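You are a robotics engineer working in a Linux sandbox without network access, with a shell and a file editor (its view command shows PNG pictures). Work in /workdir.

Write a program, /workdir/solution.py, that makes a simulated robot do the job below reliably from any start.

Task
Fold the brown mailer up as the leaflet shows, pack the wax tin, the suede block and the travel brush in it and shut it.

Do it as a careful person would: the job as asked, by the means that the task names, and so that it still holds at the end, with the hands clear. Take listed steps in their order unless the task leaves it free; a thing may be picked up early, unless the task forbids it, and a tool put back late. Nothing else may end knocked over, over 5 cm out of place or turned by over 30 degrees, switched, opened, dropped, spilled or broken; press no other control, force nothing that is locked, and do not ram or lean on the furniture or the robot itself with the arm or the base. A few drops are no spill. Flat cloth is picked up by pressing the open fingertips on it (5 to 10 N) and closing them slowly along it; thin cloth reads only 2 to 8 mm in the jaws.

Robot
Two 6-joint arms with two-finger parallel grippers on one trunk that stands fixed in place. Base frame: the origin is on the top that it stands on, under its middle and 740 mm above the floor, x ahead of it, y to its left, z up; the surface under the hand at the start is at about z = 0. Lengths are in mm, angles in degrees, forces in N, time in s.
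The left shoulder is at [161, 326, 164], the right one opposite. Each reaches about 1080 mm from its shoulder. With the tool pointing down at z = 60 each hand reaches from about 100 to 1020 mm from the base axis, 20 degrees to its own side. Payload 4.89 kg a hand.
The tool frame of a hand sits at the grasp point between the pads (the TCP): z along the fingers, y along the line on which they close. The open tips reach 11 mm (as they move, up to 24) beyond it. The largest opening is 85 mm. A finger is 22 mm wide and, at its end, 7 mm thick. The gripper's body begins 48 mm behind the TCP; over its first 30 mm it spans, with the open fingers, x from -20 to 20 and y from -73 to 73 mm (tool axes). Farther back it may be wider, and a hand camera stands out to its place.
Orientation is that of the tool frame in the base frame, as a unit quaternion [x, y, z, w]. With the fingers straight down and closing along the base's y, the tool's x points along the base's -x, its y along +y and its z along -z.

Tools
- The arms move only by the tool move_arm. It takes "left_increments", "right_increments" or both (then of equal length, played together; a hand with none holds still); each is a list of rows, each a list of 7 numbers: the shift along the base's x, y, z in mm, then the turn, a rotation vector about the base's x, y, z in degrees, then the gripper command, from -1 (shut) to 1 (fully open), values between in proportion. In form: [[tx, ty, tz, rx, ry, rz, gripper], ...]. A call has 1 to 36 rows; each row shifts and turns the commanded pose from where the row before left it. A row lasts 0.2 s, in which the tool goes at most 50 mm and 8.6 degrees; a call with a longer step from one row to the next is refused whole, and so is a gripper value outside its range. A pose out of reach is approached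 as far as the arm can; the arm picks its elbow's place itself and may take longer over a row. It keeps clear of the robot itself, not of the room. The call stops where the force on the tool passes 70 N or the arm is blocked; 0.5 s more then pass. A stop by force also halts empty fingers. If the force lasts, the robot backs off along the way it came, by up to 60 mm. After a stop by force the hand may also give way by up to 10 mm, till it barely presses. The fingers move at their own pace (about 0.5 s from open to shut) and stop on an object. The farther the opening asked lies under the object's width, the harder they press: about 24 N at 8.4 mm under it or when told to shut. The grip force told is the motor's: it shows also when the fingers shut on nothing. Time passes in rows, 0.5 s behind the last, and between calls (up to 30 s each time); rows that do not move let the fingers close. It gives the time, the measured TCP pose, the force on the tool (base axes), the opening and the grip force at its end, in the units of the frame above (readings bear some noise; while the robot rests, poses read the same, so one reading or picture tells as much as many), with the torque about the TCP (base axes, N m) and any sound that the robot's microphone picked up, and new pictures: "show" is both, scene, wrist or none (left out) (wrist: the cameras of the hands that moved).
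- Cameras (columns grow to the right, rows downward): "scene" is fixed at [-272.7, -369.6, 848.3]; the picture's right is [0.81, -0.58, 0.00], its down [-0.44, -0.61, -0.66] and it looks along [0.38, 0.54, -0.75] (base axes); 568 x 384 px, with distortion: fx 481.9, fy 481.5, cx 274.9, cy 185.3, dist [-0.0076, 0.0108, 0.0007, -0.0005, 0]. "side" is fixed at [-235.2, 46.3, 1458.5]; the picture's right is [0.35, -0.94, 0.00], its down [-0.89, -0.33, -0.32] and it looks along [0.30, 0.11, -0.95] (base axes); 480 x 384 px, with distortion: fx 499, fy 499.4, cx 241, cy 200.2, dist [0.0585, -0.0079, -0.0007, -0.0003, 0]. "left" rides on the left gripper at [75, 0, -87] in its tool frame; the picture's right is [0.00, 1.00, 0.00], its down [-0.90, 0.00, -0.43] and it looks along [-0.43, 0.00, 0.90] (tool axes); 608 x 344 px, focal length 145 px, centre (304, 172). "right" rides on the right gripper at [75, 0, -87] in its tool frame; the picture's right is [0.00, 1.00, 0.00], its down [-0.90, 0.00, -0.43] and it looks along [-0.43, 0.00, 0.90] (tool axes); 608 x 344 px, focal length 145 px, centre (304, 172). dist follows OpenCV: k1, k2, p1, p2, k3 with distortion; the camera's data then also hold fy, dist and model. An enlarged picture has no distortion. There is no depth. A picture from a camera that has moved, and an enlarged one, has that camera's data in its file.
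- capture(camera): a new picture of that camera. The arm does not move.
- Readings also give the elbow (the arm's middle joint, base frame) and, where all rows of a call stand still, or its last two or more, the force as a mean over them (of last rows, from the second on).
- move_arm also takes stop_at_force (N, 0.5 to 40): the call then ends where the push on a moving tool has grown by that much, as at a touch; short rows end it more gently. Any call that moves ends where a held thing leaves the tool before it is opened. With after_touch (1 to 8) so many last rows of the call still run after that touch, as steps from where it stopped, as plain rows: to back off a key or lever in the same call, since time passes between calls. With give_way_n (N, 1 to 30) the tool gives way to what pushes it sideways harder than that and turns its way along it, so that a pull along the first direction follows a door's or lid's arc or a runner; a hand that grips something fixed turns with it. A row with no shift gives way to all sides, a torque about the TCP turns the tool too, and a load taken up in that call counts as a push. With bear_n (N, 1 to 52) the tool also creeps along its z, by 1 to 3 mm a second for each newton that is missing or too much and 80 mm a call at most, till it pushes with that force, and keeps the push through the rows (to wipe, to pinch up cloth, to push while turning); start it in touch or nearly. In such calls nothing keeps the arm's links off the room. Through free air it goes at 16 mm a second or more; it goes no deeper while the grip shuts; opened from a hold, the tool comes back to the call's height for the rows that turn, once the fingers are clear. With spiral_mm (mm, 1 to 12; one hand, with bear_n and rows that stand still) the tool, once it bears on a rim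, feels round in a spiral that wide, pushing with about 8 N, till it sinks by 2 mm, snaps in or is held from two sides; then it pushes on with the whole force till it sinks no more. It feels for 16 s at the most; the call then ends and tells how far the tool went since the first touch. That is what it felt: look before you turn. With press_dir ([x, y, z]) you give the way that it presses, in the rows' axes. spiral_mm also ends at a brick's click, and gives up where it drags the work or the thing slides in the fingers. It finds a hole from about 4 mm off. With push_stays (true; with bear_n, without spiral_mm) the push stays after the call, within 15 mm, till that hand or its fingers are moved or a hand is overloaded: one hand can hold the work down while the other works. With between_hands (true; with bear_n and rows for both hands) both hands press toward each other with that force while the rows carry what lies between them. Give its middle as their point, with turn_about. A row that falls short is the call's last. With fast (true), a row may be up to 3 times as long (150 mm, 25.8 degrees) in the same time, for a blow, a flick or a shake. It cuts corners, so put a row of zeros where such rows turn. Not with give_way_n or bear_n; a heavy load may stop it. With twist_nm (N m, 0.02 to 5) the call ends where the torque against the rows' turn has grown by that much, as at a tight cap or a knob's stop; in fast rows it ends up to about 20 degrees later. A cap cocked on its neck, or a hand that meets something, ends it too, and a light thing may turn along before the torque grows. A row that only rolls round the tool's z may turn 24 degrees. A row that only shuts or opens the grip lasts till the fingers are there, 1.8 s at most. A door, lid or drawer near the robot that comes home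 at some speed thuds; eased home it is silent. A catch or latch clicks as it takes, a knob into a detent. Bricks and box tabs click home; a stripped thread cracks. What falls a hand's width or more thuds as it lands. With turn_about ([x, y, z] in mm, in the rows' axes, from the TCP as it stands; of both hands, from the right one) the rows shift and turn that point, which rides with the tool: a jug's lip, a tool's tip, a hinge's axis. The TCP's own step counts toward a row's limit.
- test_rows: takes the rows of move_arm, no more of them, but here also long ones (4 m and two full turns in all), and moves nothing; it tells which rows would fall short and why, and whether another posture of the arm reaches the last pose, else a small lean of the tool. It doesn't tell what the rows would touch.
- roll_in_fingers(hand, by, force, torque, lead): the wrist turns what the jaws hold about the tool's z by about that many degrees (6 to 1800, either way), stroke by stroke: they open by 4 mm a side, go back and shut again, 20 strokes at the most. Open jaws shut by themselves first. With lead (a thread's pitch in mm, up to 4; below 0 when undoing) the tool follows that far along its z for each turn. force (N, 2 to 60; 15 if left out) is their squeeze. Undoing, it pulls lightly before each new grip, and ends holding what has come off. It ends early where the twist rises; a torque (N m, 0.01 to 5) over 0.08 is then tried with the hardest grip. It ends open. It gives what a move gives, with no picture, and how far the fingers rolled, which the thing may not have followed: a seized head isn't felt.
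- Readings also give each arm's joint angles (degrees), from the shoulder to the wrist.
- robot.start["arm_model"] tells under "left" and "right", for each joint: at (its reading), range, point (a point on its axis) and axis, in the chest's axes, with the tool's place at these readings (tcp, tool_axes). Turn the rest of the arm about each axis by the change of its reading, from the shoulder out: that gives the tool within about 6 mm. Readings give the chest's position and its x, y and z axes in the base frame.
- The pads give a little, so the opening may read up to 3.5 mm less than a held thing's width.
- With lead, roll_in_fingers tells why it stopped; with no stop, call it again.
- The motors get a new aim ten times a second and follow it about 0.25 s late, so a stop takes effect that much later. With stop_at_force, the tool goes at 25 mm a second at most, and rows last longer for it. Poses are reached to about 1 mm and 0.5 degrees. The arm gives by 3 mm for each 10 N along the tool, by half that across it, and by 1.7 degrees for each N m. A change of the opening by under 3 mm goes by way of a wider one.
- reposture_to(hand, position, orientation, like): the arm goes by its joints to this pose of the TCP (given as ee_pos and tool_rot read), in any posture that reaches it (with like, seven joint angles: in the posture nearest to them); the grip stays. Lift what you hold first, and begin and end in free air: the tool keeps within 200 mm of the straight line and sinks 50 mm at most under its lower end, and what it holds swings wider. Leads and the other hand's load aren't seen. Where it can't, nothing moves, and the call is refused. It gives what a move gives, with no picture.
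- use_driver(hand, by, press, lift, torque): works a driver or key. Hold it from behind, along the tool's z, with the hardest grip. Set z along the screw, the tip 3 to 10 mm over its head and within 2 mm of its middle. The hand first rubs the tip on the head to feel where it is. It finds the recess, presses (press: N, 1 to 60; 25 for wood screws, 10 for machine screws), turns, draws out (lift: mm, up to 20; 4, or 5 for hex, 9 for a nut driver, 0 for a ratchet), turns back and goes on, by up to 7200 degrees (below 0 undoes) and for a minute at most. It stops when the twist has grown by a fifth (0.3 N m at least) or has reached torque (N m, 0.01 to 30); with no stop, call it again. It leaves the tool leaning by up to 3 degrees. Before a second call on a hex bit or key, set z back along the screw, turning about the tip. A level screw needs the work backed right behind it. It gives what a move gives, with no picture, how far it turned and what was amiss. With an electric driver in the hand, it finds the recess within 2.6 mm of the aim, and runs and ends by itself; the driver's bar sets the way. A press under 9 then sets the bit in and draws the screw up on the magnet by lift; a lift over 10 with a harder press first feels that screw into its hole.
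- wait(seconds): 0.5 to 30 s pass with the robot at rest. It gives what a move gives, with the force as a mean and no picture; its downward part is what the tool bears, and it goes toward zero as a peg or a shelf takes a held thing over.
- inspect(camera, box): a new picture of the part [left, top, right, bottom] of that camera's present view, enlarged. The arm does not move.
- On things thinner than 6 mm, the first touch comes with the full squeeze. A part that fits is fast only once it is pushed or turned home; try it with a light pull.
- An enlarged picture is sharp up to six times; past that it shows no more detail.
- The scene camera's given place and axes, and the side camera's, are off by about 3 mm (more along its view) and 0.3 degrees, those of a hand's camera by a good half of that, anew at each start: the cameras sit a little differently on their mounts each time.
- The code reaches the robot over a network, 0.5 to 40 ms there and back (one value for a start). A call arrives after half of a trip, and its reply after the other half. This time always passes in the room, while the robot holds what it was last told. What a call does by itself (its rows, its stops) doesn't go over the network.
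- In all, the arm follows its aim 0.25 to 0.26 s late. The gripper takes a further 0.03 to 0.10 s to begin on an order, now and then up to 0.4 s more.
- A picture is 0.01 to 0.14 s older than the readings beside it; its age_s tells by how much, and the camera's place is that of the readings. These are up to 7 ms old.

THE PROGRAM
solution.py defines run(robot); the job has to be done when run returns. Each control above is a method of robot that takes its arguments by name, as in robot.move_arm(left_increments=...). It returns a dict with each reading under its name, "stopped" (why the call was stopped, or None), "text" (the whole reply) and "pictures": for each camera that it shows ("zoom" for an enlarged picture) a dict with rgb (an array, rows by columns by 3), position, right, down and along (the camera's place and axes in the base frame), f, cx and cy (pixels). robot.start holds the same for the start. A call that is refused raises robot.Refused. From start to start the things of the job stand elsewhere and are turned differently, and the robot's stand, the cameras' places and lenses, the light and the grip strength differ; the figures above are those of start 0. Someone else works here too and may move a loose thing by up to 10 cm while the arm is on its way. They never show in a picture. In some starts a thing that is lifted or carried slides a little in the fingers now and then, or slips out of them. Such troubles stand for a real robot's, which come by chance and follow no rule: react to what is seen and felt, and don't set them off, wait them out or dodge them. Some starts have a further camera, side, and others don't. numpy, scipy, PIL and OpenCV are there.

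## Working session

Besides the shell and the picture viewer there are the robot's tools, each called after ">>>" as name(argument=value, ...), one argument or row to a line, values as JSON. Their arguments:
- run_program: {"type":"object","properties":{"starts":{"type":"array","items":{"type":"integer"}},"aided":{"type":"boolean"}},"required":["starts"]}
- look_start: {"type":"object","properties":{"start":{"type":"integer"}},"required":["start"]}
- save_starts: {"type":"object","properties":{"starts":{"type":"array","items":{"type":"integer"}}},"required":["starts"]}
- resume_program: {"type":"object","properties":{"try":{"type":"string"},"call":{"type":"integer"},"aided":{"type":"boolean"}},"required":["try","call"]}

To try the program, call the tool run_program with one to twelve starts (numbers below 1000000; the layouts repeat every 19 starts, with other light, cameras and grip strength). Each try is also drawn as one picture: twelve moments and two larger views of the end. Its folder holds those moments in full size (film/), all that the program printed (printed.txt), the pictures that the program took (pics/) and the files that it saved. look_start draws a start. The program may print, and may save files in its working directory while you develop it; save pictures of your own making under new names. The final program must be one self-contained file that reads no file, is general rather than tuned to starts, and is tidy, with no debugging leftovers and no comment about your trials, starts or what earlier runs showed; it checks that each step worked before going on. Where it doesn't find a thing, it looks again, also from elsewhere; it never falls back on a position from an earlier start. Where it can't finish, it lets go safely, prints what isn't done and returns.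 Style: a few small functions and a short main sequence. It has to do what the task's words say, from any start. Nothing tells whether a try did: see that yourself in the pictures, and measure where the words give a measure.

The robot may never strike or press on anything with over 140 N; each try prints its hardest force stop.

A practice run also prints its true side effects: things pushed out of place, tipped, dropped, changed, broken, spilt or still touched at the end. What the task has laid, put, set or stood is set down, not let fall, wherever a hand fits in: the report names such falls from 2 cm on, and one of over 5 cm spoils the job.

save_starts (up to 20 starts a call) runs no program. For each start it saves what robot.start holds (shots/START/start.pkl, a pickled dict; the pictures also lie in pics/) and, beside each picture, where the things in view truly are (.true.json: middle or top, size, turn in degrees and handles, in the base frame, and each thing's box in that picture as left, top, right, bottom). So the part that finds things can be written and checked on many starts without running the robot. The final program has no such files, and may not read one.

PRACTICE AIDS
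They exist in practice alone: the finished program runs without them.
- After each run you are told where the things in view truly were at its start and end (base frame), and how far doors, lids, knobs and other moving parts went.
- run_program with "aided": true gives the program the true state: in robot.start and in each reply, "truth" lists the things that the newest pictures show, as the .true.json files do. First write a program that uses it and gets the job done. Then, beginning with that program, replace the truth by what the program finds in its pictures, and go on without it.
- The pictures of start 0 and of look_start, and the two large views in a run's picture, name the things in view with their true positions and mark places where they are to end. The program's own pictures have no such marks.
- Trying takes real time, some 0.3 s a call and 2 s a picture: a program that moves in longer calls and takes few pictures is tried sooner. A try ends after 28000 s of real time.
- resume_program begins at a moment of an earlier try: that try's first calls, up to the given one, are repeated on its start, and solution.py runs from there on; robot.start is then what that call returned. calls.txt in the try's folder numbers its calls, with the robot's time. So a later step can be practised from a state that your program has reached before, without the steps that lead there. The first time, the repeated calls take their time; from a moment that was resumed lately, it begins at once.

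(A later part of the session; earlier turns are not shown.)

```bash
cd /workdir; cat loc/sim.py loc/base.py loc/f.sh; cat loc/layouts.json | head -c 900; ls runs/031_start19 shots shots/* | head -60
```

```text
"""My own rough stand-in model (measured dimensions) for designing motions offline."""
import numpy as np, mujoco as mj, cv2, copy, pickle, kin
from scipy.spatial.transform import Rotation as Rot
T=1.5
def s(*a): return ' '.join(f'{v/1000:.6f}' for v in a)
def rect(x0,x1,y0,y1): return [(x0,y0),(x1,y0),(x1,y1),(x0,y1)]
EAR=[(83.6,51.0),(125,51.0),(128.5,55),(128.5,93),(103,107.5),(83.6,109)]
WING=[(77.8,112.5),(90,116),(100,121),(110,128),(120,138),(131.5,152),(131.5,181.5),(77.8,200)]
TUCK=[(74,205.6)]+[(52+22*np.cos(a),239.5+22*np.sin(a)) for a in np.radians([0,22,45,68,90])]
TUCK+=[(-x,y) for x,y in TUCK[::-1]]
def mir(P,sx,sy=1): return [(x*sx,y*sy) for x,y in P]
# name: parent, pivot, axis, crease length, polygons
PAN={'floor':(None,None,None,0,[rect(-79.7,79.7,-48.6,48.6)]+[mir(rect(79.7,85.6,10.5,48.6),a,b) for a in(1,-1) for b in(1,-1)]+[mir(rect(83.3,85.6,-10.5,10.5),a) for a in(1,-1)]),
 'front':('floor',(0,-48.7),(-1,0),167,[rect(-83.3,-10.5,-110,-49),rect(10.5,83.3,-110,-49),rect(-10.5,10.5,-100,-49)]),
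 'back':('floor',(0,48.7),(1,0),167,[rect(-83.3,83.3,49,110.2)]),
 'lid':('back',(0,110.4),(1,0),155,[rect(-77.4,77.4,110.6,205.1)]),
 'tuck':('lid',(0,205.3),(1,0),148,[TUCK])}
for n,a in(('R',1),('L',-1)):
    PAN.update({'fe'+n:('front',(83.3*a,-80),(0,-a),58,[mir(EAR,a,-1)]),'be'+n:('back',(83.3*a,80),(0,-a),58,[mir(EAR,a)]),
     'w'+n:('lid',(77.5*a,157),(0,-a),88,[mir(WING,a)]),'o'+n:('floor',(85.8*a,0),(0,-a),97,[mir(rect(86,147.6,-49,49),a)]),
     't'+n:('o'+n,(147.8*a,0),(0,-a),95,[mir(rect(148,152.1,-47,47),a)]),
     'i'+n:('t'+n,(152.3*a,0),(0,-a),93,[mir([(152.5,-46.5),(213.3,-43.3),(213.3,43.3),(152.5,46.5)],a)])})
HINGES=[n for n in PAN if n!='floor']
def xml(P):
    meshes=[]
    def prism(name,poly,z0,z1):
        meshes.append(f'<mesh name="{name}" vertex="'+' '.join(s(x,y,z) for x,y in poly for z in(z0,z1))+'"/>')
    def panel(n):
        par,piv,ax,L,polys=PAN[n]; o=''
        if par: o+=f'<joint name="{n}" pos="{s(*piv,T/2)}" axis="{ax[0]} {ax[1]} 0" range="-172 172" stiffness="{P["k"]*L}" frictionloss="{P["k"]*L*0.14}" solreffriction=".005 1" solimpfriction=".999 .9999 .001" damping="{P["k"]*L*0.03}" armature="6e-5"/>'
        for i,p in enumerate(polys):
            p=np.array(p,float); lo,hi=p.min(0),p.max(0)
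            if len(p)==4 and len(set(p[:,0]))==2 and len(set(p[:,1]))==2: o+=f'<geom name="{n}.{i}" class="card" type="box" pos="{s(*(lo+hi)/2,T/2)}" size="{s(*(hi-lo)/2,T/2)}"/>'
            else: prism(f'{n}{i}',p,0,T); o+=f'<geom name="{n}.{i}" class="card" type="mesh" mesh="{n}{i}"/>'
        for c in PAN:
            if PAN[c][0]==n: o+=f'<body name="{c}">{panel(c)}</body>'
        return o
    def hull(name,pts,xw): meshes.append(f'<mesh name="{name}" vertex="'+' '.join(s(x,y,z) for y,z in pts for x in(-xw,xw))+'"/>')
    def bar(name,a,b,r,xw): hull(name,[(p[0]+r*np.cos(t),p[1]+r*np.sin(t)) for p in(a,b) for t in np.arange(8)*np.pi/4+np.pi/8],xw)
    bar('driver',(0,0),(31.5,-4.1),5.5,19.5); bar('coupler',(0,0),(6.1,47.6),6,7); bar('spring',(0,0),(37,44),6,19.5)
    hull('follower',[(5,-3),(5,3),(-12,14),(-24.5,14),(-24.5,4),(-18,0),(0,-5.5)],13.5)
    hull('finger',[(-24.5,13),(-11.5,13),(-13,45),(-18.5,50.8),(-24.5,50.8)],10.7)
    meshes.append('<mesh name="palm" vertex="'+' '.join([s(37.5*np.cos(t),37.5*np.sin(t),z) for t in np.arange(16)*np.pi/8 for z in(-150,-102)]+[s(x,y,z) for x,y,z in[(a*31,b*37,-82) for a in(1,-1) for b in(1,-1)]+[(a*19,b*18,-62) for a in(1,-1) for b in(1,-1)]])+'"/>')
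    def hand(h,bit):
        c=f'contype="{bit}" conaffinity="{7^bit}" class="hand"'
        o=f'<body name="{h}" gravcomp="1">'
        for i,k in enumerate((2200,2200,3000)): o+=f'<joint name="{h}{i}" type="slide" axis="{" ".join(str(int(i==j)) for j in range(3))}" stiffness="{k}" damping="{k*.06}"/>'
        o+=f'<joint name="{h}3" type="ball" stiffness="34" damping="2"/>'
        o+=f'<geom name="{h}.palm" {c} type="mesh" mesh="palm" mass=".6"/><geom name="{h}.palm2" {c} type="box" pos="{s(0,0,-56)}" size="{s(10,14,7)}"/><geom name="{h}.box" {c} type="box" pos="{s(-41.5,0,-101.5)}" size="{s(11.5,12,18.5)}"/>'
        o+=f'<geom name="{h}.cam" {c} type="box" pos="{s(81,0,-99)}" size="{s(16,21,16)}" rgba=".2 .2 .6 1"/><geom name="{h}.mount" {c} type="box" pos="{s(55,0,-125)}" size="{s(30,15,12)}"/>'
        o+=f'<geom name="{h}.wrist" {c} type="cylinder" pos="{s(0,0,-220)}" size="{s(41,75)}" rgba=".7 .8 .9 1"/>'
        for f,q in(('a','1 0 0 0'),('b','0 0 0 1')):
            n=h+f; G='gravcomp="1"'; J='axis="1 0 0" armature=".001"'
            o+=f'''<body quat="{q}" {G}><body name="{n}d" pos="{s(0,30.6,-83.5)}" {G}><joint name="{n}d" axis="1 0 0" range="0 47" armature=".005" damping=".1" solreflimit=".005 1" solimplimit=".95 .99 .001"/><geom name="{n}.driver" {c} type="mesh" mesh="driver"/>
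<body name="{n}c" pos="{s(0,31.5,-4.1)}" {G}><joint {J} range="-90 0" solreflimit=".005 1" solimplimit=".95 .99 .001"/><geom name="{n}.coupler" {c} type="mesh" mesh="coupler"/></body></body>
<body name="{n}s" pos="{s(0,13.2,-77.5)}" {G}><joint {J} range="-17 46" stiffness=".05" springref="150" damping=".00125"/><geom name="{n}.spring" {c} type="mesh" mesh="spring"/>
<body name="{n}f" pos="{s(0,55,37.5)}" {G}><joint {J} pos="{s(0,-18,6.5)}" range="-50 50"/><geom name="{n}.follower" {c} type="mesh" mesh="follower"/><geom name="{n}.finger" {c} type="mesh" mesh="finger"/>
<geom name="{n}.pad" {c} type="box" pos="{s(0,-22,32.27)}" size="{s(11,3.5,18.75)}" rgba=".35 .35 .35 1"/><site name="{n}" pos="{s(0,-25.5,40)}"/></body></body></body>'''
        return o+'</body>'
    body=f'<body name="floor"><freejoint name="floor"/>{panel("floor")}</body>'+hand('left',2)+hand('right',4)
    for n,g,m,col in(('tin',f'type="cylinder" size="{s(26,8.5)}"',.04,'.6 .1 .1'),('block',f'type="box" size="{s(29,13.5,8)}"',.02,'.1 .3 .7'),('brush',f'type="box" size="{s(40,14,11)}"',.025,'.9 .5 .2')):
        body+=f'<body name="{n}"><freejoint name="{n}"/><geom name="{n}" {g} mass="{m}" rgba="{col} 1" friction=".6" conaffinity="7"/></body>'
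    eq=''.join(f'<connect anchor="0 0 0" body1="{h}{f}f" body2="{h}{f}c" solimp=".95 .99 .001" solref=".005 1"/>' for h in('left','right') for f in'ab')+''.join(f'<joint joint1="{h}ad" joint2="{h}bd" solimp=".95 .99 .001" solref=".005 1"/>' for h in('left','right'))
    eq+=''.join(f'<connect name="latch{n}" site1="tab{n}" site2="slot{n}" active="false" solref=".02 1" solimp=".95 .99 .001"/>' for n in'RL')
    for n,a in(('R',1),('L',-1)):
        body=body.replace(f'<body name="i{n}">',f'<body name="i{n}"><site name="tab{n}" pos="{s(213.3*a,0,T/2)}"/>').replace('<freejoint name="floor"/>',f'<freejoint name="floor"/><site name="slot{n}" pos="{s(81.3*a,0,1.75)}"/>')
    act=''.join(f'<general name="{h}" joint="{h}ad" biastype="affine" gainprm="50" biasprm="0 -50 -2" forcerange="-2.6 2.6"/>' for h in('left','right'))
    return f'''<mujoco><option timestep="0.002" cone="elliptic" impratio="10" integrator="implicitfast"/><default><geom solref=".004 1" solimp=".98 .998 .0003" friction="{P['mu']}"/>
<default class="card"><geom density="300" priority="1" conaffinity="7" rgba=".75 .58 .38 1"/></default><default class="hand"><geom mass=".01" rgba=".25 .25 .25 1" friction=".8"/></default></default>
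<asset>{''.join(meshes)}</asset><worldbody><geom name="table" type="plane" size="2 2 .1" conaffinity="7" rgba=".45 .6 .45 1"/>{body}</worldbody><contact>{''.join(f'<pair geom1="{h}a.pad" geom2="{h}b.pad" solref=".004 1" solimp=".95 .99 .001" friction=".7 .7"/>' for h in HANDS)}</contact><equality>{eq}</equality><actuator>{act}</actuator></mujoco>'''
HANDS=('left','right')
class Sim:
    class Refused(Exception): pass
    def __init__(S,blank=(240,-10,-90),items=((500,-330,0),(600,-330,0),(500,-430,0)),mu=.37,k=6e-4,seed=0,err=0):
        S.m=m=mj.MjModel.from_xml_string(xml(dict(mu=mu,k=k))); m.dof_armature[:6]=[.08]*3+[3e-4]*3; mj.mj_setConst(m,mj.MjData(m)); S.d=d=mj.MjData(m); S.rng=np.random.default_rng(seed)
        def put(n,x,y,a,z): d.joint(n).qpos[:]=[x/1e3,y/1e3,z/1e3,np.cos(np.radians(a)/2),0,0,np.sin(np.radians(a)/2)]
        put('floor',*blank,0)
        for n,p,z in zip(('tin','block','brush'),items,(8.5,8,11)): put(n,*p,z)
        S.cmd={h:[np.array([300,250.*a,300]),Rot.from_quat([0,1,0,0]),1.] for h,a in zip(HANDS,(1,-1))}
        S.err={h:S.rng.normal(0,err,3) for h in HANDS}
        S.qa=np.array([m.joint(n).qposadr[0] for n in HINGES]); S.ha={h:m.joint(h+'0').qposadr[0] for h in HANDS}
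        for h in HANDS: S.aim(h,*S.cmd[h]); d.qpos[S.ha[h]:S.ha[h]+7]=m.qpos_spring[S.ha[h]:S.ha[h]+7]
        S.plast=np.zeros(len(HINGES)); S.visc=S.plast.copy(); S.seen={}; S.clear={}; S.origin=blank; S.frames=[]; S.film=None; S.fmax=0
        S.gh=np.array([{'l':0,'r':1}.get(m.geom(i).name[0],-1) if m.geom(i).name[:4] in('left','righ') else -1 for i in range(m.ngeom)])
        S.tick(20); S.start=S.read()
    def aim(S,h,p,R,g):
        a=S.ha[h]; S.m.qpos_spring[a:a+3]=(p+S.err[h])/1e3; S.m.qpos_spring[a+3:a+7]=np.roll(R.as_quat(),1)
        w=(g+1)*42.5; u=S.d.actuator(h).ctrl; want=np.radians(np.interp(w,[0,19.2,40.9,62.7,85],[44.66,35.38,24.62,13.25,.3])-.3)+(.06 if g<=-1 else 0)
        u[0]+=np.clip(want-u[0],-.016,.016)
    def tick(S,n=1):
        m,d=S.m,S.d
        for _ in range(n):
            mj.mj_step(m,d,5); q=np.degrees(d.qpos[S.qa]); r=S.plast
            for sg in(1,-1):
                fw=(sg*q-10)/1.85-8; go=(sg*r>=0)&(fw>sg*r); r[go]=sg*fw[go]
                back=(sg*r>0)&(sg*(r+S.visc-q)>32); r[back]=sg*np.maximum(sg*(q-S.visc)[back]+32,0)
            e=q-r-S.visc; S.visc+=.01/4*np.where(abs(e)>14,(.17*(q-r)-S.visc)*(np.sign(.17*(q-r)-S.visc)==np.sign(e)),0)
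            m.qpos_spring[S.qa]=np.radians(r+S.visc)
            for s_ in'RL':
                if np.linalg.norm(d.site('tab'+s_).xpos-d.site('slot'+s_).xpos)<.0015: d.eq_active[m.eq('latch'+s_).id]=1
            if round(d.time*100)%5==0: S.contacts()
            if S.film and round(d.time*100)%S.film==0: S.frames.append((d.time,d.qpos.copy()))
    def contacts(S):
        F=np.zeros((2,3)); f=np.zeros(6); c=S.d.contact
        for i in np.nonzero((S.gh[c.geom1]>=0)|(S.gh[c.geom2]>=0))[0]:
            mj.mj_contactForce(S.m,S.d,i,f); w=c.frame[i].reshape(3,3).T@f[:3]; a,b=c.geom1[i],c.geom2[i]
            if S.gh[a]==S.gh[b]: continue
            if S.gh[b]>=0: F[S.gh[b]]+=w
            if S.gh[a]>=0: F[S.gh[a]]-=w
            if S.gh[a]<0: a,b=b,a
            na,nb=S.m.geom(a).name,S.m.geom(b).name
            k=na[0].upper()+'.'+na.split('.')[1]+'>'+(nb if S.gh[b]>=0 else nb.split('.')[0]); S.seen[k]=max(S.seen.get(k,0),f[0])
        S.fmax=max(S.fmax,np.linalg.norm(F,axis=1).max()); return F
    def pose(S,h): b=S.d.body(h); return b.xpos*1e3,Rot.from_quat(np.roll(b.xquat,-1))
    def read(S,stopped=None):
        F=S.contacts(); o={'time':S.d.time,'stopped':stopped,'text':'','pictures':{}}
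        for i,h in enumerate(HANDS):
            p,R=S.pose(h); o[h+'_ee_pos']=p.copy(); o[h+'_tool_rot']=R.as_quat(); o[h+'_ft_force']=F[i]+S.rng.normal(0,.4,3)
            o[h+'_opening']=round(float(np.linalg.norm(S.d.site(h+'a').xpos-S.d.site(h+'b').xpos)*1e3),1)
        return o
    def hold(S,n):
        for _ in range(n):
            for h in HANDS: S.aim(h,*S.cmd[h])
            S.tick()
    def wait(S,seconds): S.hold(int(seconds*100)); return S.read()
    def move_arm(S,left_increments=None,right_increments=None,stop_at_force=None,**kw):
        rows={h:np.array(r) for h,r in zip(HANDS,(left_increments,right_increments)) if r is not None}; F0=S.contacts(); stop=None
        for k in range(len(next(iter(rows.values())))):
            assert k<36 and all(np.linalg.norm(r[k,:3])<=50.01 and np.linalg.norm(r[k,3:6])<=8.61 for r in rows.values())
            n=max(20,int(max(np.linalg.norm(r[k,:3]) for r in rows.values())*4)) if stop_at_force else 20
            for j in range(n):
                for h,r in rows.items(): c=S.cmd[h]; c[0]=c[0]+r[k,:3]/n; c[1]=Rot.from_rotvec(np.radians(r[k,3:6])/n)*c[1]; c[2]=r[k,6]
                S.hold(1)
                if j%4==3:
                    F=S.contacts()
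                    if np.linalg.norm(F,axis=1).max()>70: stop='force 70'
                    if stop_at_force and any(np.linalg.norm(F[i]-F0[i])>stop_at_force for i,h in enumerate(HANDS) if h in rows): stop='touch'
                if stop: break
            for k_,v in kin.check({a:(S.cmd[h][0],S.cmd[h][1].as_matrix()) for a,h in zip((-1,1),HANDS)}).items(): S.clear[k_]=min(S.clear.get(k_,1e9),v)
            if stop:
                for h in rows: S.cmd[h][0]=S.pose(h)[0]-S.err[h]
                break
        S.hold(50); return S.read(stop)
    def blank(S):
        b=S.d.body('floor'); R=b.xmat.reshape(3,3); return b.xpos*1e3,np.degrees(np.arctan2(R[1,0],R[0,0])),np.degrees(np.arccos(min(1,R[2,2])))
    def angles(S): return dict(zip(HINGES,np.degrees(S.d.qpos[S.qa])))
    def say(S,tag=''):
        p,y,t=S.blank(); print(f'{tag} t={S.d.time:.1f} [{p[0]:.1f} {p[1]:.1f} {p[2]:.1f} {y:.1f} {t:.0f}]',' '.join(f'{k}={v:.0f}' for k,v in S.angles().items() if abs(v)>2),'|',' '.join(f'{k}:{v:.0f}' for k,v in S.seen.items() if v>.3),*[f'!{k}={v:.0f}' for k,v in S.clear.items() if v<{'w3':5,'elbow':8,'self':55}.get(k[1:],25)]); S.seen={}; S.clear={}
    def save(S,f): pickle.dump((S.d.qpos.copy(),S.d.ctrl.copy(),S.d.eq_active.copy(),S.d.time,S.plast,S.visc,S.cmd),open(f,'wb'))
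    def load(S,f):
        S.d.qpos[:],S.d.ctrl[:],S.d.eq_active[:],S.d.time,S.plast,S.visc,S.cmd=pickle.load(open(f,'rb')); S.d.qvel[:]=0; S.m.qpos_spring[S.qa]=np.radians(S.plast+S.visc); S.hold(10); S.start=S.read(); return S
    def view(S,az=-60,el=25,at=(0,20,60),span=380,W=300,H=240,qpos=None):
        origin=S.origin; m=S.m; d=S.d
        if qpos is not None: d=mj.MjData(m); d.qpos[:]=qpos; mj.mj_kinematics(m,d)
        B=Rot.from_euler('z',origin[2],degrees=True).as_matrix(); c=(B@np.array(at,float)+[*origin[:2],0])/1e3; a,e=np.radians([az+origin[2],el])
        f=-np.array([np.cos(a)*np.cos(e),np.sin(a)*np.cos(e),np.sin(e)]); r=np.cross(f,[0,0,1]); r/=np.linalg.norm(r); dn=np.cross(f,r)
        u,v=np.meshgrid(np.arange(W)-W/2,np.arange(H)-H/2); D=f+(u[...,None]*r+v[...,None]*dn)*span/W/1500; D/=np.linalg.norm(D,axis=2,keepdims=True)
        g=np.zeros(W*H,np.int32); z=np.zeros(W*H); N=np.zeros(W*H*3)
        mj.mj_multiRay(m,d,c-1.5*f,D.ravel(),None,1,-1,g,z,N,W*H,5.)
        sh=.55+.45*np.abs(N.reshape(-1,3)@np.array([.3,.5,.81])); im=(m.geom_rgba[g,:3][:,::-1]*sh[:,None]*255); im[g<0]=230; im=im.reshape(H,W,3); b=m.geom_bodyid[g].reshape(H,W)
        im[:,1:][b[:,1:]!=b[:,:-1]]*=.5; im[1:][b[1:]!=b[:-1]]*=.5
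        return im.astype(np.uint8)
    def sheet(S,f,n=8,t=None,cols=4,**kw):
        fr=[x for x in S.frames if t is None or t[0]<=x[0]<=t[1]]; ims=[]
        for i in np.linspace(0,len(fr)-1,n).astype(int): im=S.view(qpos=fr[i][1],**kw); cv2.putText(im,f'{fr[i][0]:.1f}',(3,13),0,.45,(0,0,0),1); ims.append(im)
        cv2.imwrite(f,np.vstack([np.hstack(ims[i:i+cols]) for i in range(0,n,cols)]))
import sys,time; sys.path.insert(0,'/workdir/loc')
from sim import *
import sim
def load(*fs):
    for f in fs: exec(compile(open(f).read(),f,'exec'),globals())
import glob
load(*sorted(glob.glob('/workdir/src/[a-x]_*.py')))
np.set_printoptions(precision=1,suppress=True,linewidth=200)
def start(state=None,**kw):
    S=Sim(**kw)
    if state: S.load(state)
    S.film=10; A=Arms(S); A.set_frame(*S.origin)
    global SIM; SIM=S
    if state:
        for h,n in HANDS.items(): A.aim[h]=(S.cmd[n][0].copy(),S.cmd[n][1]); A.opening[h]=(S.cmd[n][2]+1)*42.5
    return S,A
def say(A,tag='',cams=None): SIM.say(tag)
def look(A,tag):
    SIM.say(tag); p,y,t=SIM.blank(); A.set_frame(p[0],p[1],y)
python3 "$@" | sed -E 's/ (fe|be|o|t|i)[RL]=(8[5-9]|9[0-5])//g; s/\[([0-9.-]+) ([0-9.-]+) -?0\.0 /[\1 \2 /'
{"0": {"box": [52, 166, -126], "leaf": [517, 552, -87], "tin": [133, -148, -144], "block": [291, 280, -93], "brush": [379, -31, 124]}, "1": {"box": [132, 63, -86], "leaf": [493, 354, -77], "tin": [81, -286, -180], "block": [24, 269, 140], "brush": [289, -278, 122]}, "2": {"box": [178, -49, -85], "leaf": null, "tin": [40, -263, -80], "block": [199, 252, -19], "brush": [308, -275, 135]}, "3": {"box": [203, 14, -86], "leaf": [514, 441, -81], "tin": [69, -250, -54], "block": [81, 182, 167], "brush": [217, -138, 168]}, "4": {"box": [142, 94, -98], "leaf": [487, 505, -84], "tin": [285, -159, -108], "block":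 [294, 257, -54], "brush": [129, -193, 142]}, "5": {"box": [108, 169, -99], "leaf": [477, 597, -73], "tin": [139, -119, 87], "block": [280, 325, 92], "brush": [302, -36, -74]}, "6": {"box": [163, -5, -83], "leaf": [452, 511, -88], "tin": [376, -193, -117], "block": [61, 273, -143], "brush": runs/031_start19:
calls.txt
film
film.png
k01_a.pk
k02_b.pk
log.txt
pics
printed.txt
solution.py

shots:
0
1
10
11
12
13
14
15
16
17
18
2
3
4
5
6
7
8
9

shots/0:
pics
start.pkl

shots/1:
pics
start.pkl

shots/10:
pics
start.pkl

shots/11:
pics
start.pkl

shots/12:
pics
start.pkl

shots/13:
pics
start.pkl

shots/14:
pics
start.pkl
```

```bash
cd /workdir; cat loc/q1.py loc/q2.py loc/q3.py; cat lg.sh b.sh; ./lg.sh 029 2>/dev/null | awk '/start10/{f=1} /start17/{f=0} f' | cut -c1-170 | head -150
```

```text
from base import *
S,A=start('s4.pk'); look(A,'s')
grip_side(A,-1); fold_wing(A,1); leave_side(A,-1)
A.go(1,Way(vec(130,-30,130),down(-90))); look(A,'s'); grip_side(A,1); fold_wing(A,-1); S.save('s5.pk')
from base import *
S,A=start('s5.pk'); look(A,'s')
swing_lid(A); look(A,'l'); back_up(A); t=S.d.time; crease_tuck(A); tuck_in(A); t1=S.d.time; press_lid(A); S.hold(300); say(A,'end'); S.save('s6.pk')
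S.sheet('v.png',az=-175,el=10,at=(0,0,90),span=300,n=16,t=(t+2,t1),W=280,H=220)
from base import *
import base,sys
def one(seed):
    r=np.random.default_rng(seed); mu=r.uniform(.25,.5); S,A=start('s5.pk',mu=mu); S.film=None; out=[]
    def say(A,tag='',cams=None):
        if tag in('face','hook','off','free'): a=S.angles(); out.append(f"{tag[:2]} {a['lid']+a['back']-90:.0f}/{a['tuck']:.0f}")
    base.say=say
    def look():
        p,y,t=S.blank(); e=r.normal(0,1.5,3); A.set_frame(p[0]+e[0],p[1]+e[1],y+e[2]); return e
    look(); swing_lid(A); e=look(); back_up(A); crease_tuck(A); tuck_in(A); press_lid(A); S.hold(300); a=S.angles()
    return f"mu{mu:.2f} e{e} "+' '.join(out)+' | '+' '.join(f'{k}={a[k]:.0f}' for k in('front','back','lid','tuck','wR'))+f' f{S.fmax:.0f}'
from multiprocessing import Pool
for o in Pool(2).imap(one,range(10)): print(o)
#!/bin/bash
# lg.sh RUN [grep pattern]
cat /workdir/runs/$1*/log.txt | sed -E 's/ (o|t|i)[RL]=(8[5-9]|9[0-5])//g; s/ ~stops so far.*//; s/ ~head pan.*//; s/ t[RL]=84//g; s/ 1 (-?[0-9]+) 0\]/ \1]/' | grep -E "${2:-.}" | cut -c1-190
#!/bin/bash
cd /workdir; cat src/[a-y]_*.py exp/dbg.py "$@" > solution.py; python3 -m py_compile solution.py
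```

```bash
cd /workdir; ./lg.sh 029_start17 | tail -8; tail -4 runs/029_start17/calls.txt | cut -c1-400; cat runs/029_start17/printed.txt | tail -5| cut -c1-300; echo; ./lg.sh 029_start10 | cut -c1-150
```

```text
tuck t=29.6 [170 -51 -99] tuck=102 |l28 |r F[ 0.1  2.3 -1.3] e[ 0.1  0.5 -0.1]
pinch t=35.8  |l29 |r F[-2.2 -0.7 -0.1] e[ 0.2 -0.   0.1] o2.0
dragged t=39.9 [240 -9 -91] tuck=58 o2.0
press t=43.5 [240 -9 -91] tuck=58 |l35 o2.0
A t=48.1 [241 -10 4 -91 4] tuck=13 front=4 back=94 lid=5 |l35 |r F[-3.8  1.5 -3.4] e[-0.4 -0.1  0.5] o2.0
B t=52.0 [242 -10 -91] tuck=36 back=21 |l35 |r F[-1.7 -3.7 -2.7] e[ 0.5 -0.3  0.2] o2.0
FAILED stopped in row 6 (left hand): the force on the tool passed its limit at 70 N (the readings are from after the stop); the commanded pose is now the measured one
end t=53.7 [239 -10 -91] tuck=36 lid=-2 back=27 |l F[-0.6 -1.3  4.2] e[0. 0. 0.] |r F[2.3 1.5 1.4] e[ 0.  -0.  -0.1] o2.0 STOP stopped in row 6 (left hand): the force on the tool passed its 
36 53.7 s capture
37 53.8 s capture
38 53.8 s capture
39 53.9 s capture

press t=21.8  |l31
catch t=25.9  |l30 |r F[-0.7  9.9  2. ] e[-1.2  4.1  2.8]
lift t=27.4  |l30 |r F[-3.1  9.7  0. ] e[-0.9  3.9  1.6]
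up t=29.4 [200 42 -90] tuck=59 |l30 |r F[1.1 6.3 7. ] e[-0.8  2.8  3.8]
tuck t=33.0 [200 42 -90] tuck=100 |l31 |r F[ 0.3  3.3 -1.2] e[0.  0.8 0.3]
pinch t=39.8  |l31 |r F[-0.2 -3.5  2.8] e[-0.3 -0.4 -0.3] o2.0
dragged t=43.7 [240 -10 -90] tuck=58 o2.0
press t=47.2 [241 -10 -90] tuck=58 |l35 o2.0
A t=51.8 [241 -11 3 -90 3] tuck=12 front=3 back=95 lid=5 |l37 |r F[ 0.7  1.3 -4. ] e[ 0.5 -1.  -1.2] o2.0
B t=55.6 [242 -11 -90] tuck=36 back=21 |l33 |r F[-0.7 -5.4 -1.5] e[ 0.2 -1.3  0.3] o2.0
D t=59.8 [241 -11 -90] tuck=18 back=148 lid=-74 beL=-18 beR=-18 |l34 |r F[ 1.3  2.5 11. ] e[0.6 1.7 5.6] o2.0
free t=70.3 [241 -11 -90] tuck=39 back=82 beL=-12 lid=-37 beR=-12 |l34 o39.9
catch t=82.6  |l38 |r F[-3.2 -5.  -0.6] e[ 0.6 -2.3  0.9]
lift t=84.2  |l36 |r F[ 0.3 -5.  -0.3] e[ 1.8 -2.4  0.5]
up t=86.1 [243 -12 -88] back=81 beL=-12 front=61 lid=-37 beR=-12 tuck=39 |l38 |r F[ 0.4 -2.2  2. ] e[ 0.6 -0.2  1.5]
front t=90.7 [243 -12 -88] back=81 feR=-18 front=147 beL=-12 feL=-18 beR=-12 lid=-37 |l36 |r F[-0.4 -5.6  8.8] e[ 1.  -0.9  3.8]
free t=100.0 [243 -12 -88] back=81 beL=-12 front=88 lid=-37 feR=-12 feL=-12 beR=-12 tuck=39 |l38
hold t=106.9 [242 -10 -88] front=88 back=80 feL=-12 beL=-12 feR=-12 lid=-37 beR=-12 |l29
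pre t=106.9 [242 -10 -88] front=88 back=80 feL=-12 beL=-12 feR=-12 lid=-37 beR=-12 |l29
ear t=112.9 [242 -10 -88] front=79 back=80 beL=-12 feL=-12 beR=-12 lid=-37 tuck=39 |l28
free t=116.9 [242 -10 -88] back=80 front=78 beL=-12 feL=-12 beR=-12 lid=-37 |l29
pre t=116.9 [242 -10 -88] back=80 front=78 beL=-12 feL=-12 beR=-12 lid=-37 |l29
ear t=126.4 [242 -10 -88] beR=163 back=70 front=78 feL=-12 beL=-12 lid=-38 |l27
free t=130.6 [243 -10 -88] front=78 back=69 feL=-12 beL=-12 lid=-38 |l28
hold t=136.1 [243 -10 -88] front=78 back=69 feL=-12 beL=-12 lid=-38 |l27 |r27
pre t=137.3 [243 -10 -88] front=78 back=69 feL=-12 beL=-12 lid=-38 |r27
ear t=144.8 [243 -10 -88] beL=163 back=69 front=78 feL=-12 lid=-38 |r26
free t=149.2 [243 -9 -88] front=78 back=69 feL=-12 lid=-38 |r26
pre t=149.2 [243 -9 -88] front=78 back=69 feL=-12 lid=-38 |r26
ear t=155.0 [243 -9 -88] feL=167 front=78 back=69 lid=-38 |r26
free t=159.1 [243 -9 -88] front=77 back=69 lid=-38 |r25
hold t=164.7 [243 -9 -88] front=77 back=69 lid=-38 |l23 |r26
front t=171.5 [245 -10 -88] front=88 back=69 lid=-39 |l23
back t=180.4 [245 -10 -88] tuck=53 back=89 front=88 lid=-29 |l22 |r F[-1.5  3.1  1.5] e[0.7 0.8 0.1]
back t=183.8 [245 -10 -88] front=88 back=82 lid=-37 tuck=43 |l22
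pre t=186.2 [245 -10 -88] back=82 lid=-37 tuck=43
catch t=193.5  |l F[-9.4 -3.9 30.6] e[ 1.9  0.4 11.6] |r F[17.5  9.6  0.5] e[4.7 4.  3.1]
lift t=195.2  |l F[-9.3 -5.  29.7] e[ 1.9  0.4 11.6]
catch t=199.4  |l F[-10.2  -4.9  31.2] e[ 1.6  0.3 11.6] |r F[19.9  8.8  1.1] e[5.4 3.3 0.9]
lift t=201.1  |l F[-10.1  -3.8  31.6] e[ 1.5  0.3 11.6] |r F[11.4  3.5  3.1] e[3.  1.7 1.7]
up t=203.1 [245 -11 2 -88 0] iR=48 back=82 lid=-37 tuck=43 |l F[-9.7 -4.  30.6] e[ 1.6  0.4 11.6]
hold t=210.9 [245 -11 -88] front=88 back=82 iR=19 tR=2 lid=-37 |l23
roll t=217.7 [247 -10 -87] iR=125 tR=54 front=88 back=82 lid=-37 tuck=43 |l23 |r F[ 0.9 -4.4  7.5] e[-0.8 -1.4  4.3] o6.5
down t=220.0  |l22 |r26 o6.8
down t=220.8  |l22 |r34 o6.8
down t=221.5  |l24 |r44 o6.8 ~heard: click
free t=223.7 [247 -11 -87] front=88 back=82 lid=-37 tuck=43 |l22 o20.1
pre t=228.0 [247 -10 -87] front=88 back=82 lid=-37 tuck=43
catch t=235.1  |l F[-9.9  5.2  0.9] e[-3.5  2.   0. ] |r27
lift t=236.8  |l F[-12.1   5.3   2.8] e[-3.4  1.9  0.6] |r28
up t=238.7 [247 -10 2 -87 0] iL=57 front=88 back=82 lid=-37 tuck=43 |l F[-3.5 -0.5  4.2] e[-1.2  1.3  1.9] |r28
hold t=245.8 [247 -11 -87] front=88 back=82 iL=24 lid=-37 |r23
roll t=252.5 [249 -11 -88] iL=125 tL=54 front=88 back=82 lid=-37 tuck=43 |l F[-0.6 -5.1  8.7] e[-0.3  0.2  3.4] o6.4 |r23
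down t=254.9  |l28 o6.4 |r23
down t=255.6  |l37 o7.0 |r22 ~heard: click
free t=257.8 [249 -11 -88] front=88 back=82 lid=-37 tuck=43 o20.1 |r22
TRAY t=261.4 [249 -11 -88] lid=-38 tuck=43 back=82 front=88 o20.1
wax tin [ 120. -162. -101.] 9
stage 22 20 52 True
wax tin [ 264. -200. -149.] 37
True
[ 19.5 -13.7  11. ] 123.0
suede block [181. 374. 127.] -83
stage 12 -42 27 True
suede block [ 263.  202. -150.] -1
True
[16.  28.5 10. ] 92.0
travel brush [  28. -180. -127.] -10
stage 29 32 28 True
travel brush [ 263. -201.  150.] 36
True
[-34.    1.2  13. ] 2.0
PACKED t=397.8 [248 -13 -87]
behind t=404.5 [248 -12 2 -87 0] front=88 back=82 tuck=43 o6.5
push t=406.3 [248 -12 2 -87 0] wR=13 front=88 back=84 o6.8 |r F[ 0.3  1.9 -0.4] e[1.7 1.  0. ] o49.6
sweep t=407.6 [248 -12 2 -87 0] wR=54 lid=16 front=88 |l F[-2.5  0.  -0.6] e[-1.6  0.6 -0.4] o6.3 |r F[2.4 0.2 0.4] e[2.1 1.  0.4] o70.5
sweep t=408.8 [249 -10 2 -86 1] wR=136 lid=2 tuck=38 front=88 |l F[-5.6 -0.5  0.6] e[-2.3  0.4 -0.3] o6.9 |r F[6.9 0.6 4.9] e[ 2.6  0.9 -0. ] o60.8
pinch t=412.1 [247 -13 2 -88 0] wR=172 lid=-8 tuck=38 front=88 |l F[ 1.4 -0.7  1.6] e[-0.2  0.4  0.5] o6.9 o5.9
free t=414.7 [248 -12 2 -87 0] front=88 wR=93 back=84 lid=-9 o6.3 o50.5
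s t=419.1 [248 -13 -87] wR=93 front=88 |l F[-0.1  1.6 -1.2] e[ 0.9 -0.9  0.7] o30.4 o50.5
behind t=425.7 [248 -11 -87] wR=93 front=88 back=84 lid=-8 o6.5
push t=427.5 [247 -11 -87] wL=11 wR=93 front=88 back=84 o49.6 |r F[ 0.5 -1.6 -0.8] e[-1.9 -0.5  0. ] o6.9
sweep t=428.7 [248 -12 2 -87 0] wL=62 wR=93 lid=16 front=88 |l F[-2.5  1.2  1.5] e[-1.4 -0.7  0.4] o70.2 |r F[ 2.4 -1.3  0.1] e[-1.2 -0.5 -0.3] o6.9
sweep t=430.0 [250 -13 3 -88 1] wL=138 wR=93 tuck=35 front=88 |l F[-8.2 -0.5  3.8] e[-1.5  0.5  3.2] o61.4 |r F[ 7.3 -0.5 -0.2] e[ 0.6 -0.4 -0.3] o6.9
pinch t=432.9 [246 -11 -86] wL=172 lid=-9 wR=93 tuck=35 front=88 |l F[1.1 1.4 0.2] e[0.5 0.4 0.7] o6.3 |r F[-1.  -1.6 -0.7] e[-1.6 -0.5 -0.3] o6.9
free t=435.6 [248 -11 -87] wR=93 front=88 wL=92 back=85 lid=-7 o49.9 o6.2
WINGS t=435.6 [248 -11 -87] wR=93 front=88 wL=92 back=85 lid=-7 o49.9 o6.2
behind t=439.9 [248 -12 -87] wR=93 tuck=35 front=88 lid=-7 back=85 wL=92 o6.2
lid t=442.1 [248 -12 -87] tuck=37 wR=93 lid=10 front=88 back=85 wL=92 o6.2
let go t=444.1 [248 -12 -87] tuck=38 lid=10 wR=93 wL=92 back=85 o30.5
lid t=447.7 [251 -11 -87] tuck=58 lid=73 front=88 wL=92 wR=93 o30.5
free t=450.3 [253 -11 -86] wR=93 tuck=44 wL=92 lid=38 front=88 o30.5
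l t=450.3 [253 -11 -86] wR=93 tuck=44 wL=92 lid=38 front=88 o30.5
before t=456.3 [251 -11 -86] back=87 lid=37 tuck=44 wL=92 wR=93 o70.6
hook t=457.7 [251 -11 -86] back=87 tuck=44 lid=37 wL=92 wR=93 front=88 o70.6
hook t=462.7 [252 -11 -86] back=87 lid=21 tuck=106 front=88 wL=91 wR=93 o70.6
free t=464.9 [251 -11 -86] back=87 lid=29 tuck=59 wL=91 wR=93 o70.6
over t=466.1 [251 -11 -86] back=87 tuck=59 lid=29 wL=91 wR=93 o70.6
face t=468.5 [251 -11 -86] tuck=78 back=87 lid=50 front=88 wL=91 wR=93 o70.6
face t=469.7 [252 -11 -86] tuck=111 back=87 lid=49 front=88 wR=93 wL=91 |l F[-0.3 -1.4  2. ] e[ 0.1 -1.7  2.2] o70.6
face t=471.5 [252 -11 -86] tuck=113 back=87 front=88 lid=68 wR=93 wL=91 |l F[-0.9 -2.   0.7] e[-0.1 -1.8  1.4] o70.6
off t=473.3 [251 -11 -86] back=87 tuck=101 front=88 lid=67 wL=91 wR=93 o70.6
up t=475.1 [251 -11 -86] back=87 lid=66 tuck=101 wL=91 wR=93 o70.6
down t=477.5 [251 -11 -86] back=87 lid=90 tuck=89 front=88 wR=93 wL=91 o70.6
shut t=487.5 [251 -11 -86] back=87 lid=94 tuck=86 front=88 wL=91 wR=93 o70.6
free t=489.3 [251 -11 -86] back=87 lid=94 tuck=86 front=88 wL=91 wR=93 o70.6
front t=495.7 [254 -11 -86] back=89 tuck=88 front=90 lid=91 wL=91 o70.6
free t=497.3 [254 -11 -86] back=89 lid=91 wL=91 wR=93 iR=96 o70.6
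end t=499.3 [254 -11 -86] lid=91 tuck=88 front=90 wL=91 wR=93 back=89 iR=96 o70.6
```

```bash
cd /workdir; ./lg.sh 029_start6 | tail -24 | cut -c1-150; cd loc; time bash f.sh q2.py | cut -c1-170
```

```text
free t=425.8 [244 -3 2 -89 0] wR=91 front=88 wL=92 back=87 lid=-10 o49.9 o6.4
WINGS t=425.8 [244 -3 2 -89 0] wR=91 front=88 wL=92 back=87 lid=-10 o49.9 o6.4
behind t=430.1 [244 -3 2 -89 0] wR=91 tuck=33 front=88 lid=-10 back=87 wL=92 o6.4
lid t=432.3 [244 -3 -89] tuck=38 wR=91 lid=7 front=88 back=87 wL=92 o6.4
let go t=434.2 [244 -3 -89] tuck=38 lid=6 wR=91 wL=92 back=87 o30.6
lid t=437.9 [248 -4 -88] tuck=58 front=88 lid=73 wL=92 wR=91 o30.6
free t=440.4 [249 -4 -88] wR=91 tuck=45 wL=92 lid=38 front=88 o30.6
l t=440.4 [249 -4 -88] wR=91 tuck=45 wL=92 lid=38 front=88 o30.6
before t=446.4 [246 -4 -88] back=87 lid=37 tuck=45 wL=91 wR=91 o70.4
hook t=447.7 [246 -4 -88] back=87 tuck=45 lid=37 wL=91 front=88 wR=91 o70.4
hook t=452.7 [246 -4 -88] back=87 tuck=109 lid=23 front=88 wL=91 wR=91 o70.4
free t=454.9 [246 -4 -88] back=87 lid=31 tuck=61 wL=91 wR=91 o70.4
over t=456.1 [246 -4 -88] back=87 tuck=61 lid=31 wL=91 wR=91 o70.4
face t=458.5 [246 -4 -88] tuck=83 back=87 lid=50 front=88 wL=91 wR=91 o70.4
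face t=459.7 [246 -4 -88] tuck=119 back=87 lid=50 front=88 wL=91 wR=91 |l F[ 0.7 -2.   2.1] e[-2.2  0.7  0.8] o70.4
face t=461.5 [246 -4 -88] tuck=118 back=87 front=88 lid=64 wL=91 wR=91 |l F[-0.4 -2.4  2.9] e[-1.9 -0.4  1. ] |r F[0.3 2.1 0.6] e[-3.1 -0.2 -0.9] o70.
off t=463.3 [246 -4 -88] back=87 front=88 lid=37 tuck=67 wL=91 wR=91 o70.4
up t=465.1 [246 -4 -88] tuck=89 back=87 lid=32 wL=91 wR=91 |l F[-0.4 -0.7  1.8] e[-1.7  0.8  2.4] o70.4
down t=467.5 [246 -4 -88] tuck=133 back=87 lid=44 front=88 wL=91 wR=91 o70.4
shut t=477.4 [246 -4 -88] tuck=134 back=87 lid=41 front=88 wL=91 wR=91 o70.4
free t=479.2 [246 -4 -88] tuck=122 back=87 lid=20 wL=91 front=88 wR=91 |l F[ 0.3 -1.9  0.1] e[-2.9  1.1  1.1] o70.4
front t=485.6 [248 -4 -88] back=89 front=91 lid=24 wL=91 tuck=85 |l F[-0.5 -3.3  1.1] e[-0.5 -0.5  0.2] |r F[ 0.2  1.9 -0.2] e[-2.6  0.1 -0.9] o70.4
free t=487.2 [247 -4 -88] back=89 lid=28 tuck=80 wL=91 wR=91 o70.4
end t=489.2 [247 -4 -88] tuck=80 wL=91 lid=28 front=91 wR=91 back=89 o70.4
s t=266.6 [241.8 -10.0 -89.2 0] front=87 back=85 lid=-28 tuck=43 wR=98 wL=98 | R.pad>oR:12 R.pad>iR:9
behind t=270.7 [242.0 -10.0 -89.2 0] front=87 back=85 lid=-28 tuck=43 wR=97 wL=98 | R.pad>oR:16 R.pad>iR:24
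lid t=272.8 [241.9 -9.9 -89.2 0] front=87 back=91 tuck=44 wR=97 wL=98 | R.pad>oR:15 R.pad>iR:23 L.pad>tuck:1
let go t=274.5 [241.9 -10.0 -89.2 0] front=87 back=91 tuck=44 wR=97 wL=98 | L.pad>tuck:1 R.pad>oR:11 R.pad>iR:8
lid t=278.0 [242.7 -9.9 -89.2 0] front=86 back=91 lid=75 tuck=45 wR=97 wL=98 | L.pad>tuck:1
free t=280.5 [242.9 -9.9 -89.2 0] front=86 back=91 lid=44 tuck=45 wR=97 wL=98 | L.pad>tuck:0
l t=280.5 [242.9 -9.9 -89.2 0] front=86 back=91 lid=44 tuck=45 wR=97 wL=98 | 
before t=286.2 [242.9 -9.9 -89.2 0] front=86 back=91 lid=44 tuck=45 wR=97 wL=97 | 
hook t=287.5 [243.0 -9.9 -89.2 0] front=86 back=90 lid=39 tuck=46 wR=97 wL=97 | 
hook t=292.4 [243.1 -9.9 -89.2 0] front=86 back=88 lid=33 tuck=115 wR=97 wL=97 | R.pad>back:2 L.pad>tuck:1 L.follower>tuck:1 L.spring>tuck:2
free t=294.5 [241.7 -9.9 -89.2 0] front=86 back=89 lid=44 tuck=64 wR=97 wL=97 | R.pad>back:2 L.spring>tuck:2 L.pad>tuck:1 !Lmast=22
over t=295.6 [241.7 -9.9 -89.2 0] front=86 back=89 lid=44 tuck=64 wR=97 wL=97 | 
face t=297.9 [241.8 -9.9 -89.2 0] front=86 back=89 lid=53 tuck=75 wR=97 wL=97 | R.pad>back:0 L.pad>tuck:1
face t=299.0 [242.1 -9.9 -89.2 0] front=86 back=88 lid=55 tuck=115 wR=97 wL=97 | R.pad>back:2 L.pad>tuck:2
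face t=300.7 [242.5 -9.9 -89.2 0] front=86 back=88 lid=74 tuck=114 wR=97 wL=97 | R.pad>back:3 L.pad>tuck:2 L.finger>front:6
off t=302.4 [242.1 -9.9 -89.2 0] front=80 back=89 lid=73 tuck=95 wR=97 wL=97 | L.finger>front:4 R.pad>back:2 L.pad>tuck:1
up t=304.1 [242.1 -9.9 -89.2 0] front=80 back=89 lid=73 tuck=95 wR=97 wL=97 | 
down t=306.4 [242.1 -9.9 -89.2 0] front=80 back=89 lid=87 tuck=89 wR=97 wL=97 | R.pad>back:0 L.pad>lid:1
shut t=316.2 [242.1 -9.9 -89.2 0] front=80 back=89 lid=91 tuck=87 wR=97 wL=97 | L.pad>lid:1
free t=317.9 [242.1 -9.9 -89.2 0] front=80 back=89 lid=91 tuck=87 wR=97 wL=97 | L.pad>lid:0
front t=324.2 [242.8 -9.9 -89.3 0] front=90 back=90 lid=91 tuck=88 wR=97 wL=97 | R.pad>back:1 L.pad>front:1
free t=325.7 [242.7 -9.9 -89.3 0] front=90 back=90 lid=91 tuck=88 wR=97 wL=97 | L.pad>front:1 R.pad>back:1
end t=328.7 [242.7 -9.9 -89.3 0] front=90 back=90 lid=91 tuck=88 wR=97 wL=97 | R.pad>back:0
real	0m18.765s
user	0m15.958s
sys	0m0.366s
```

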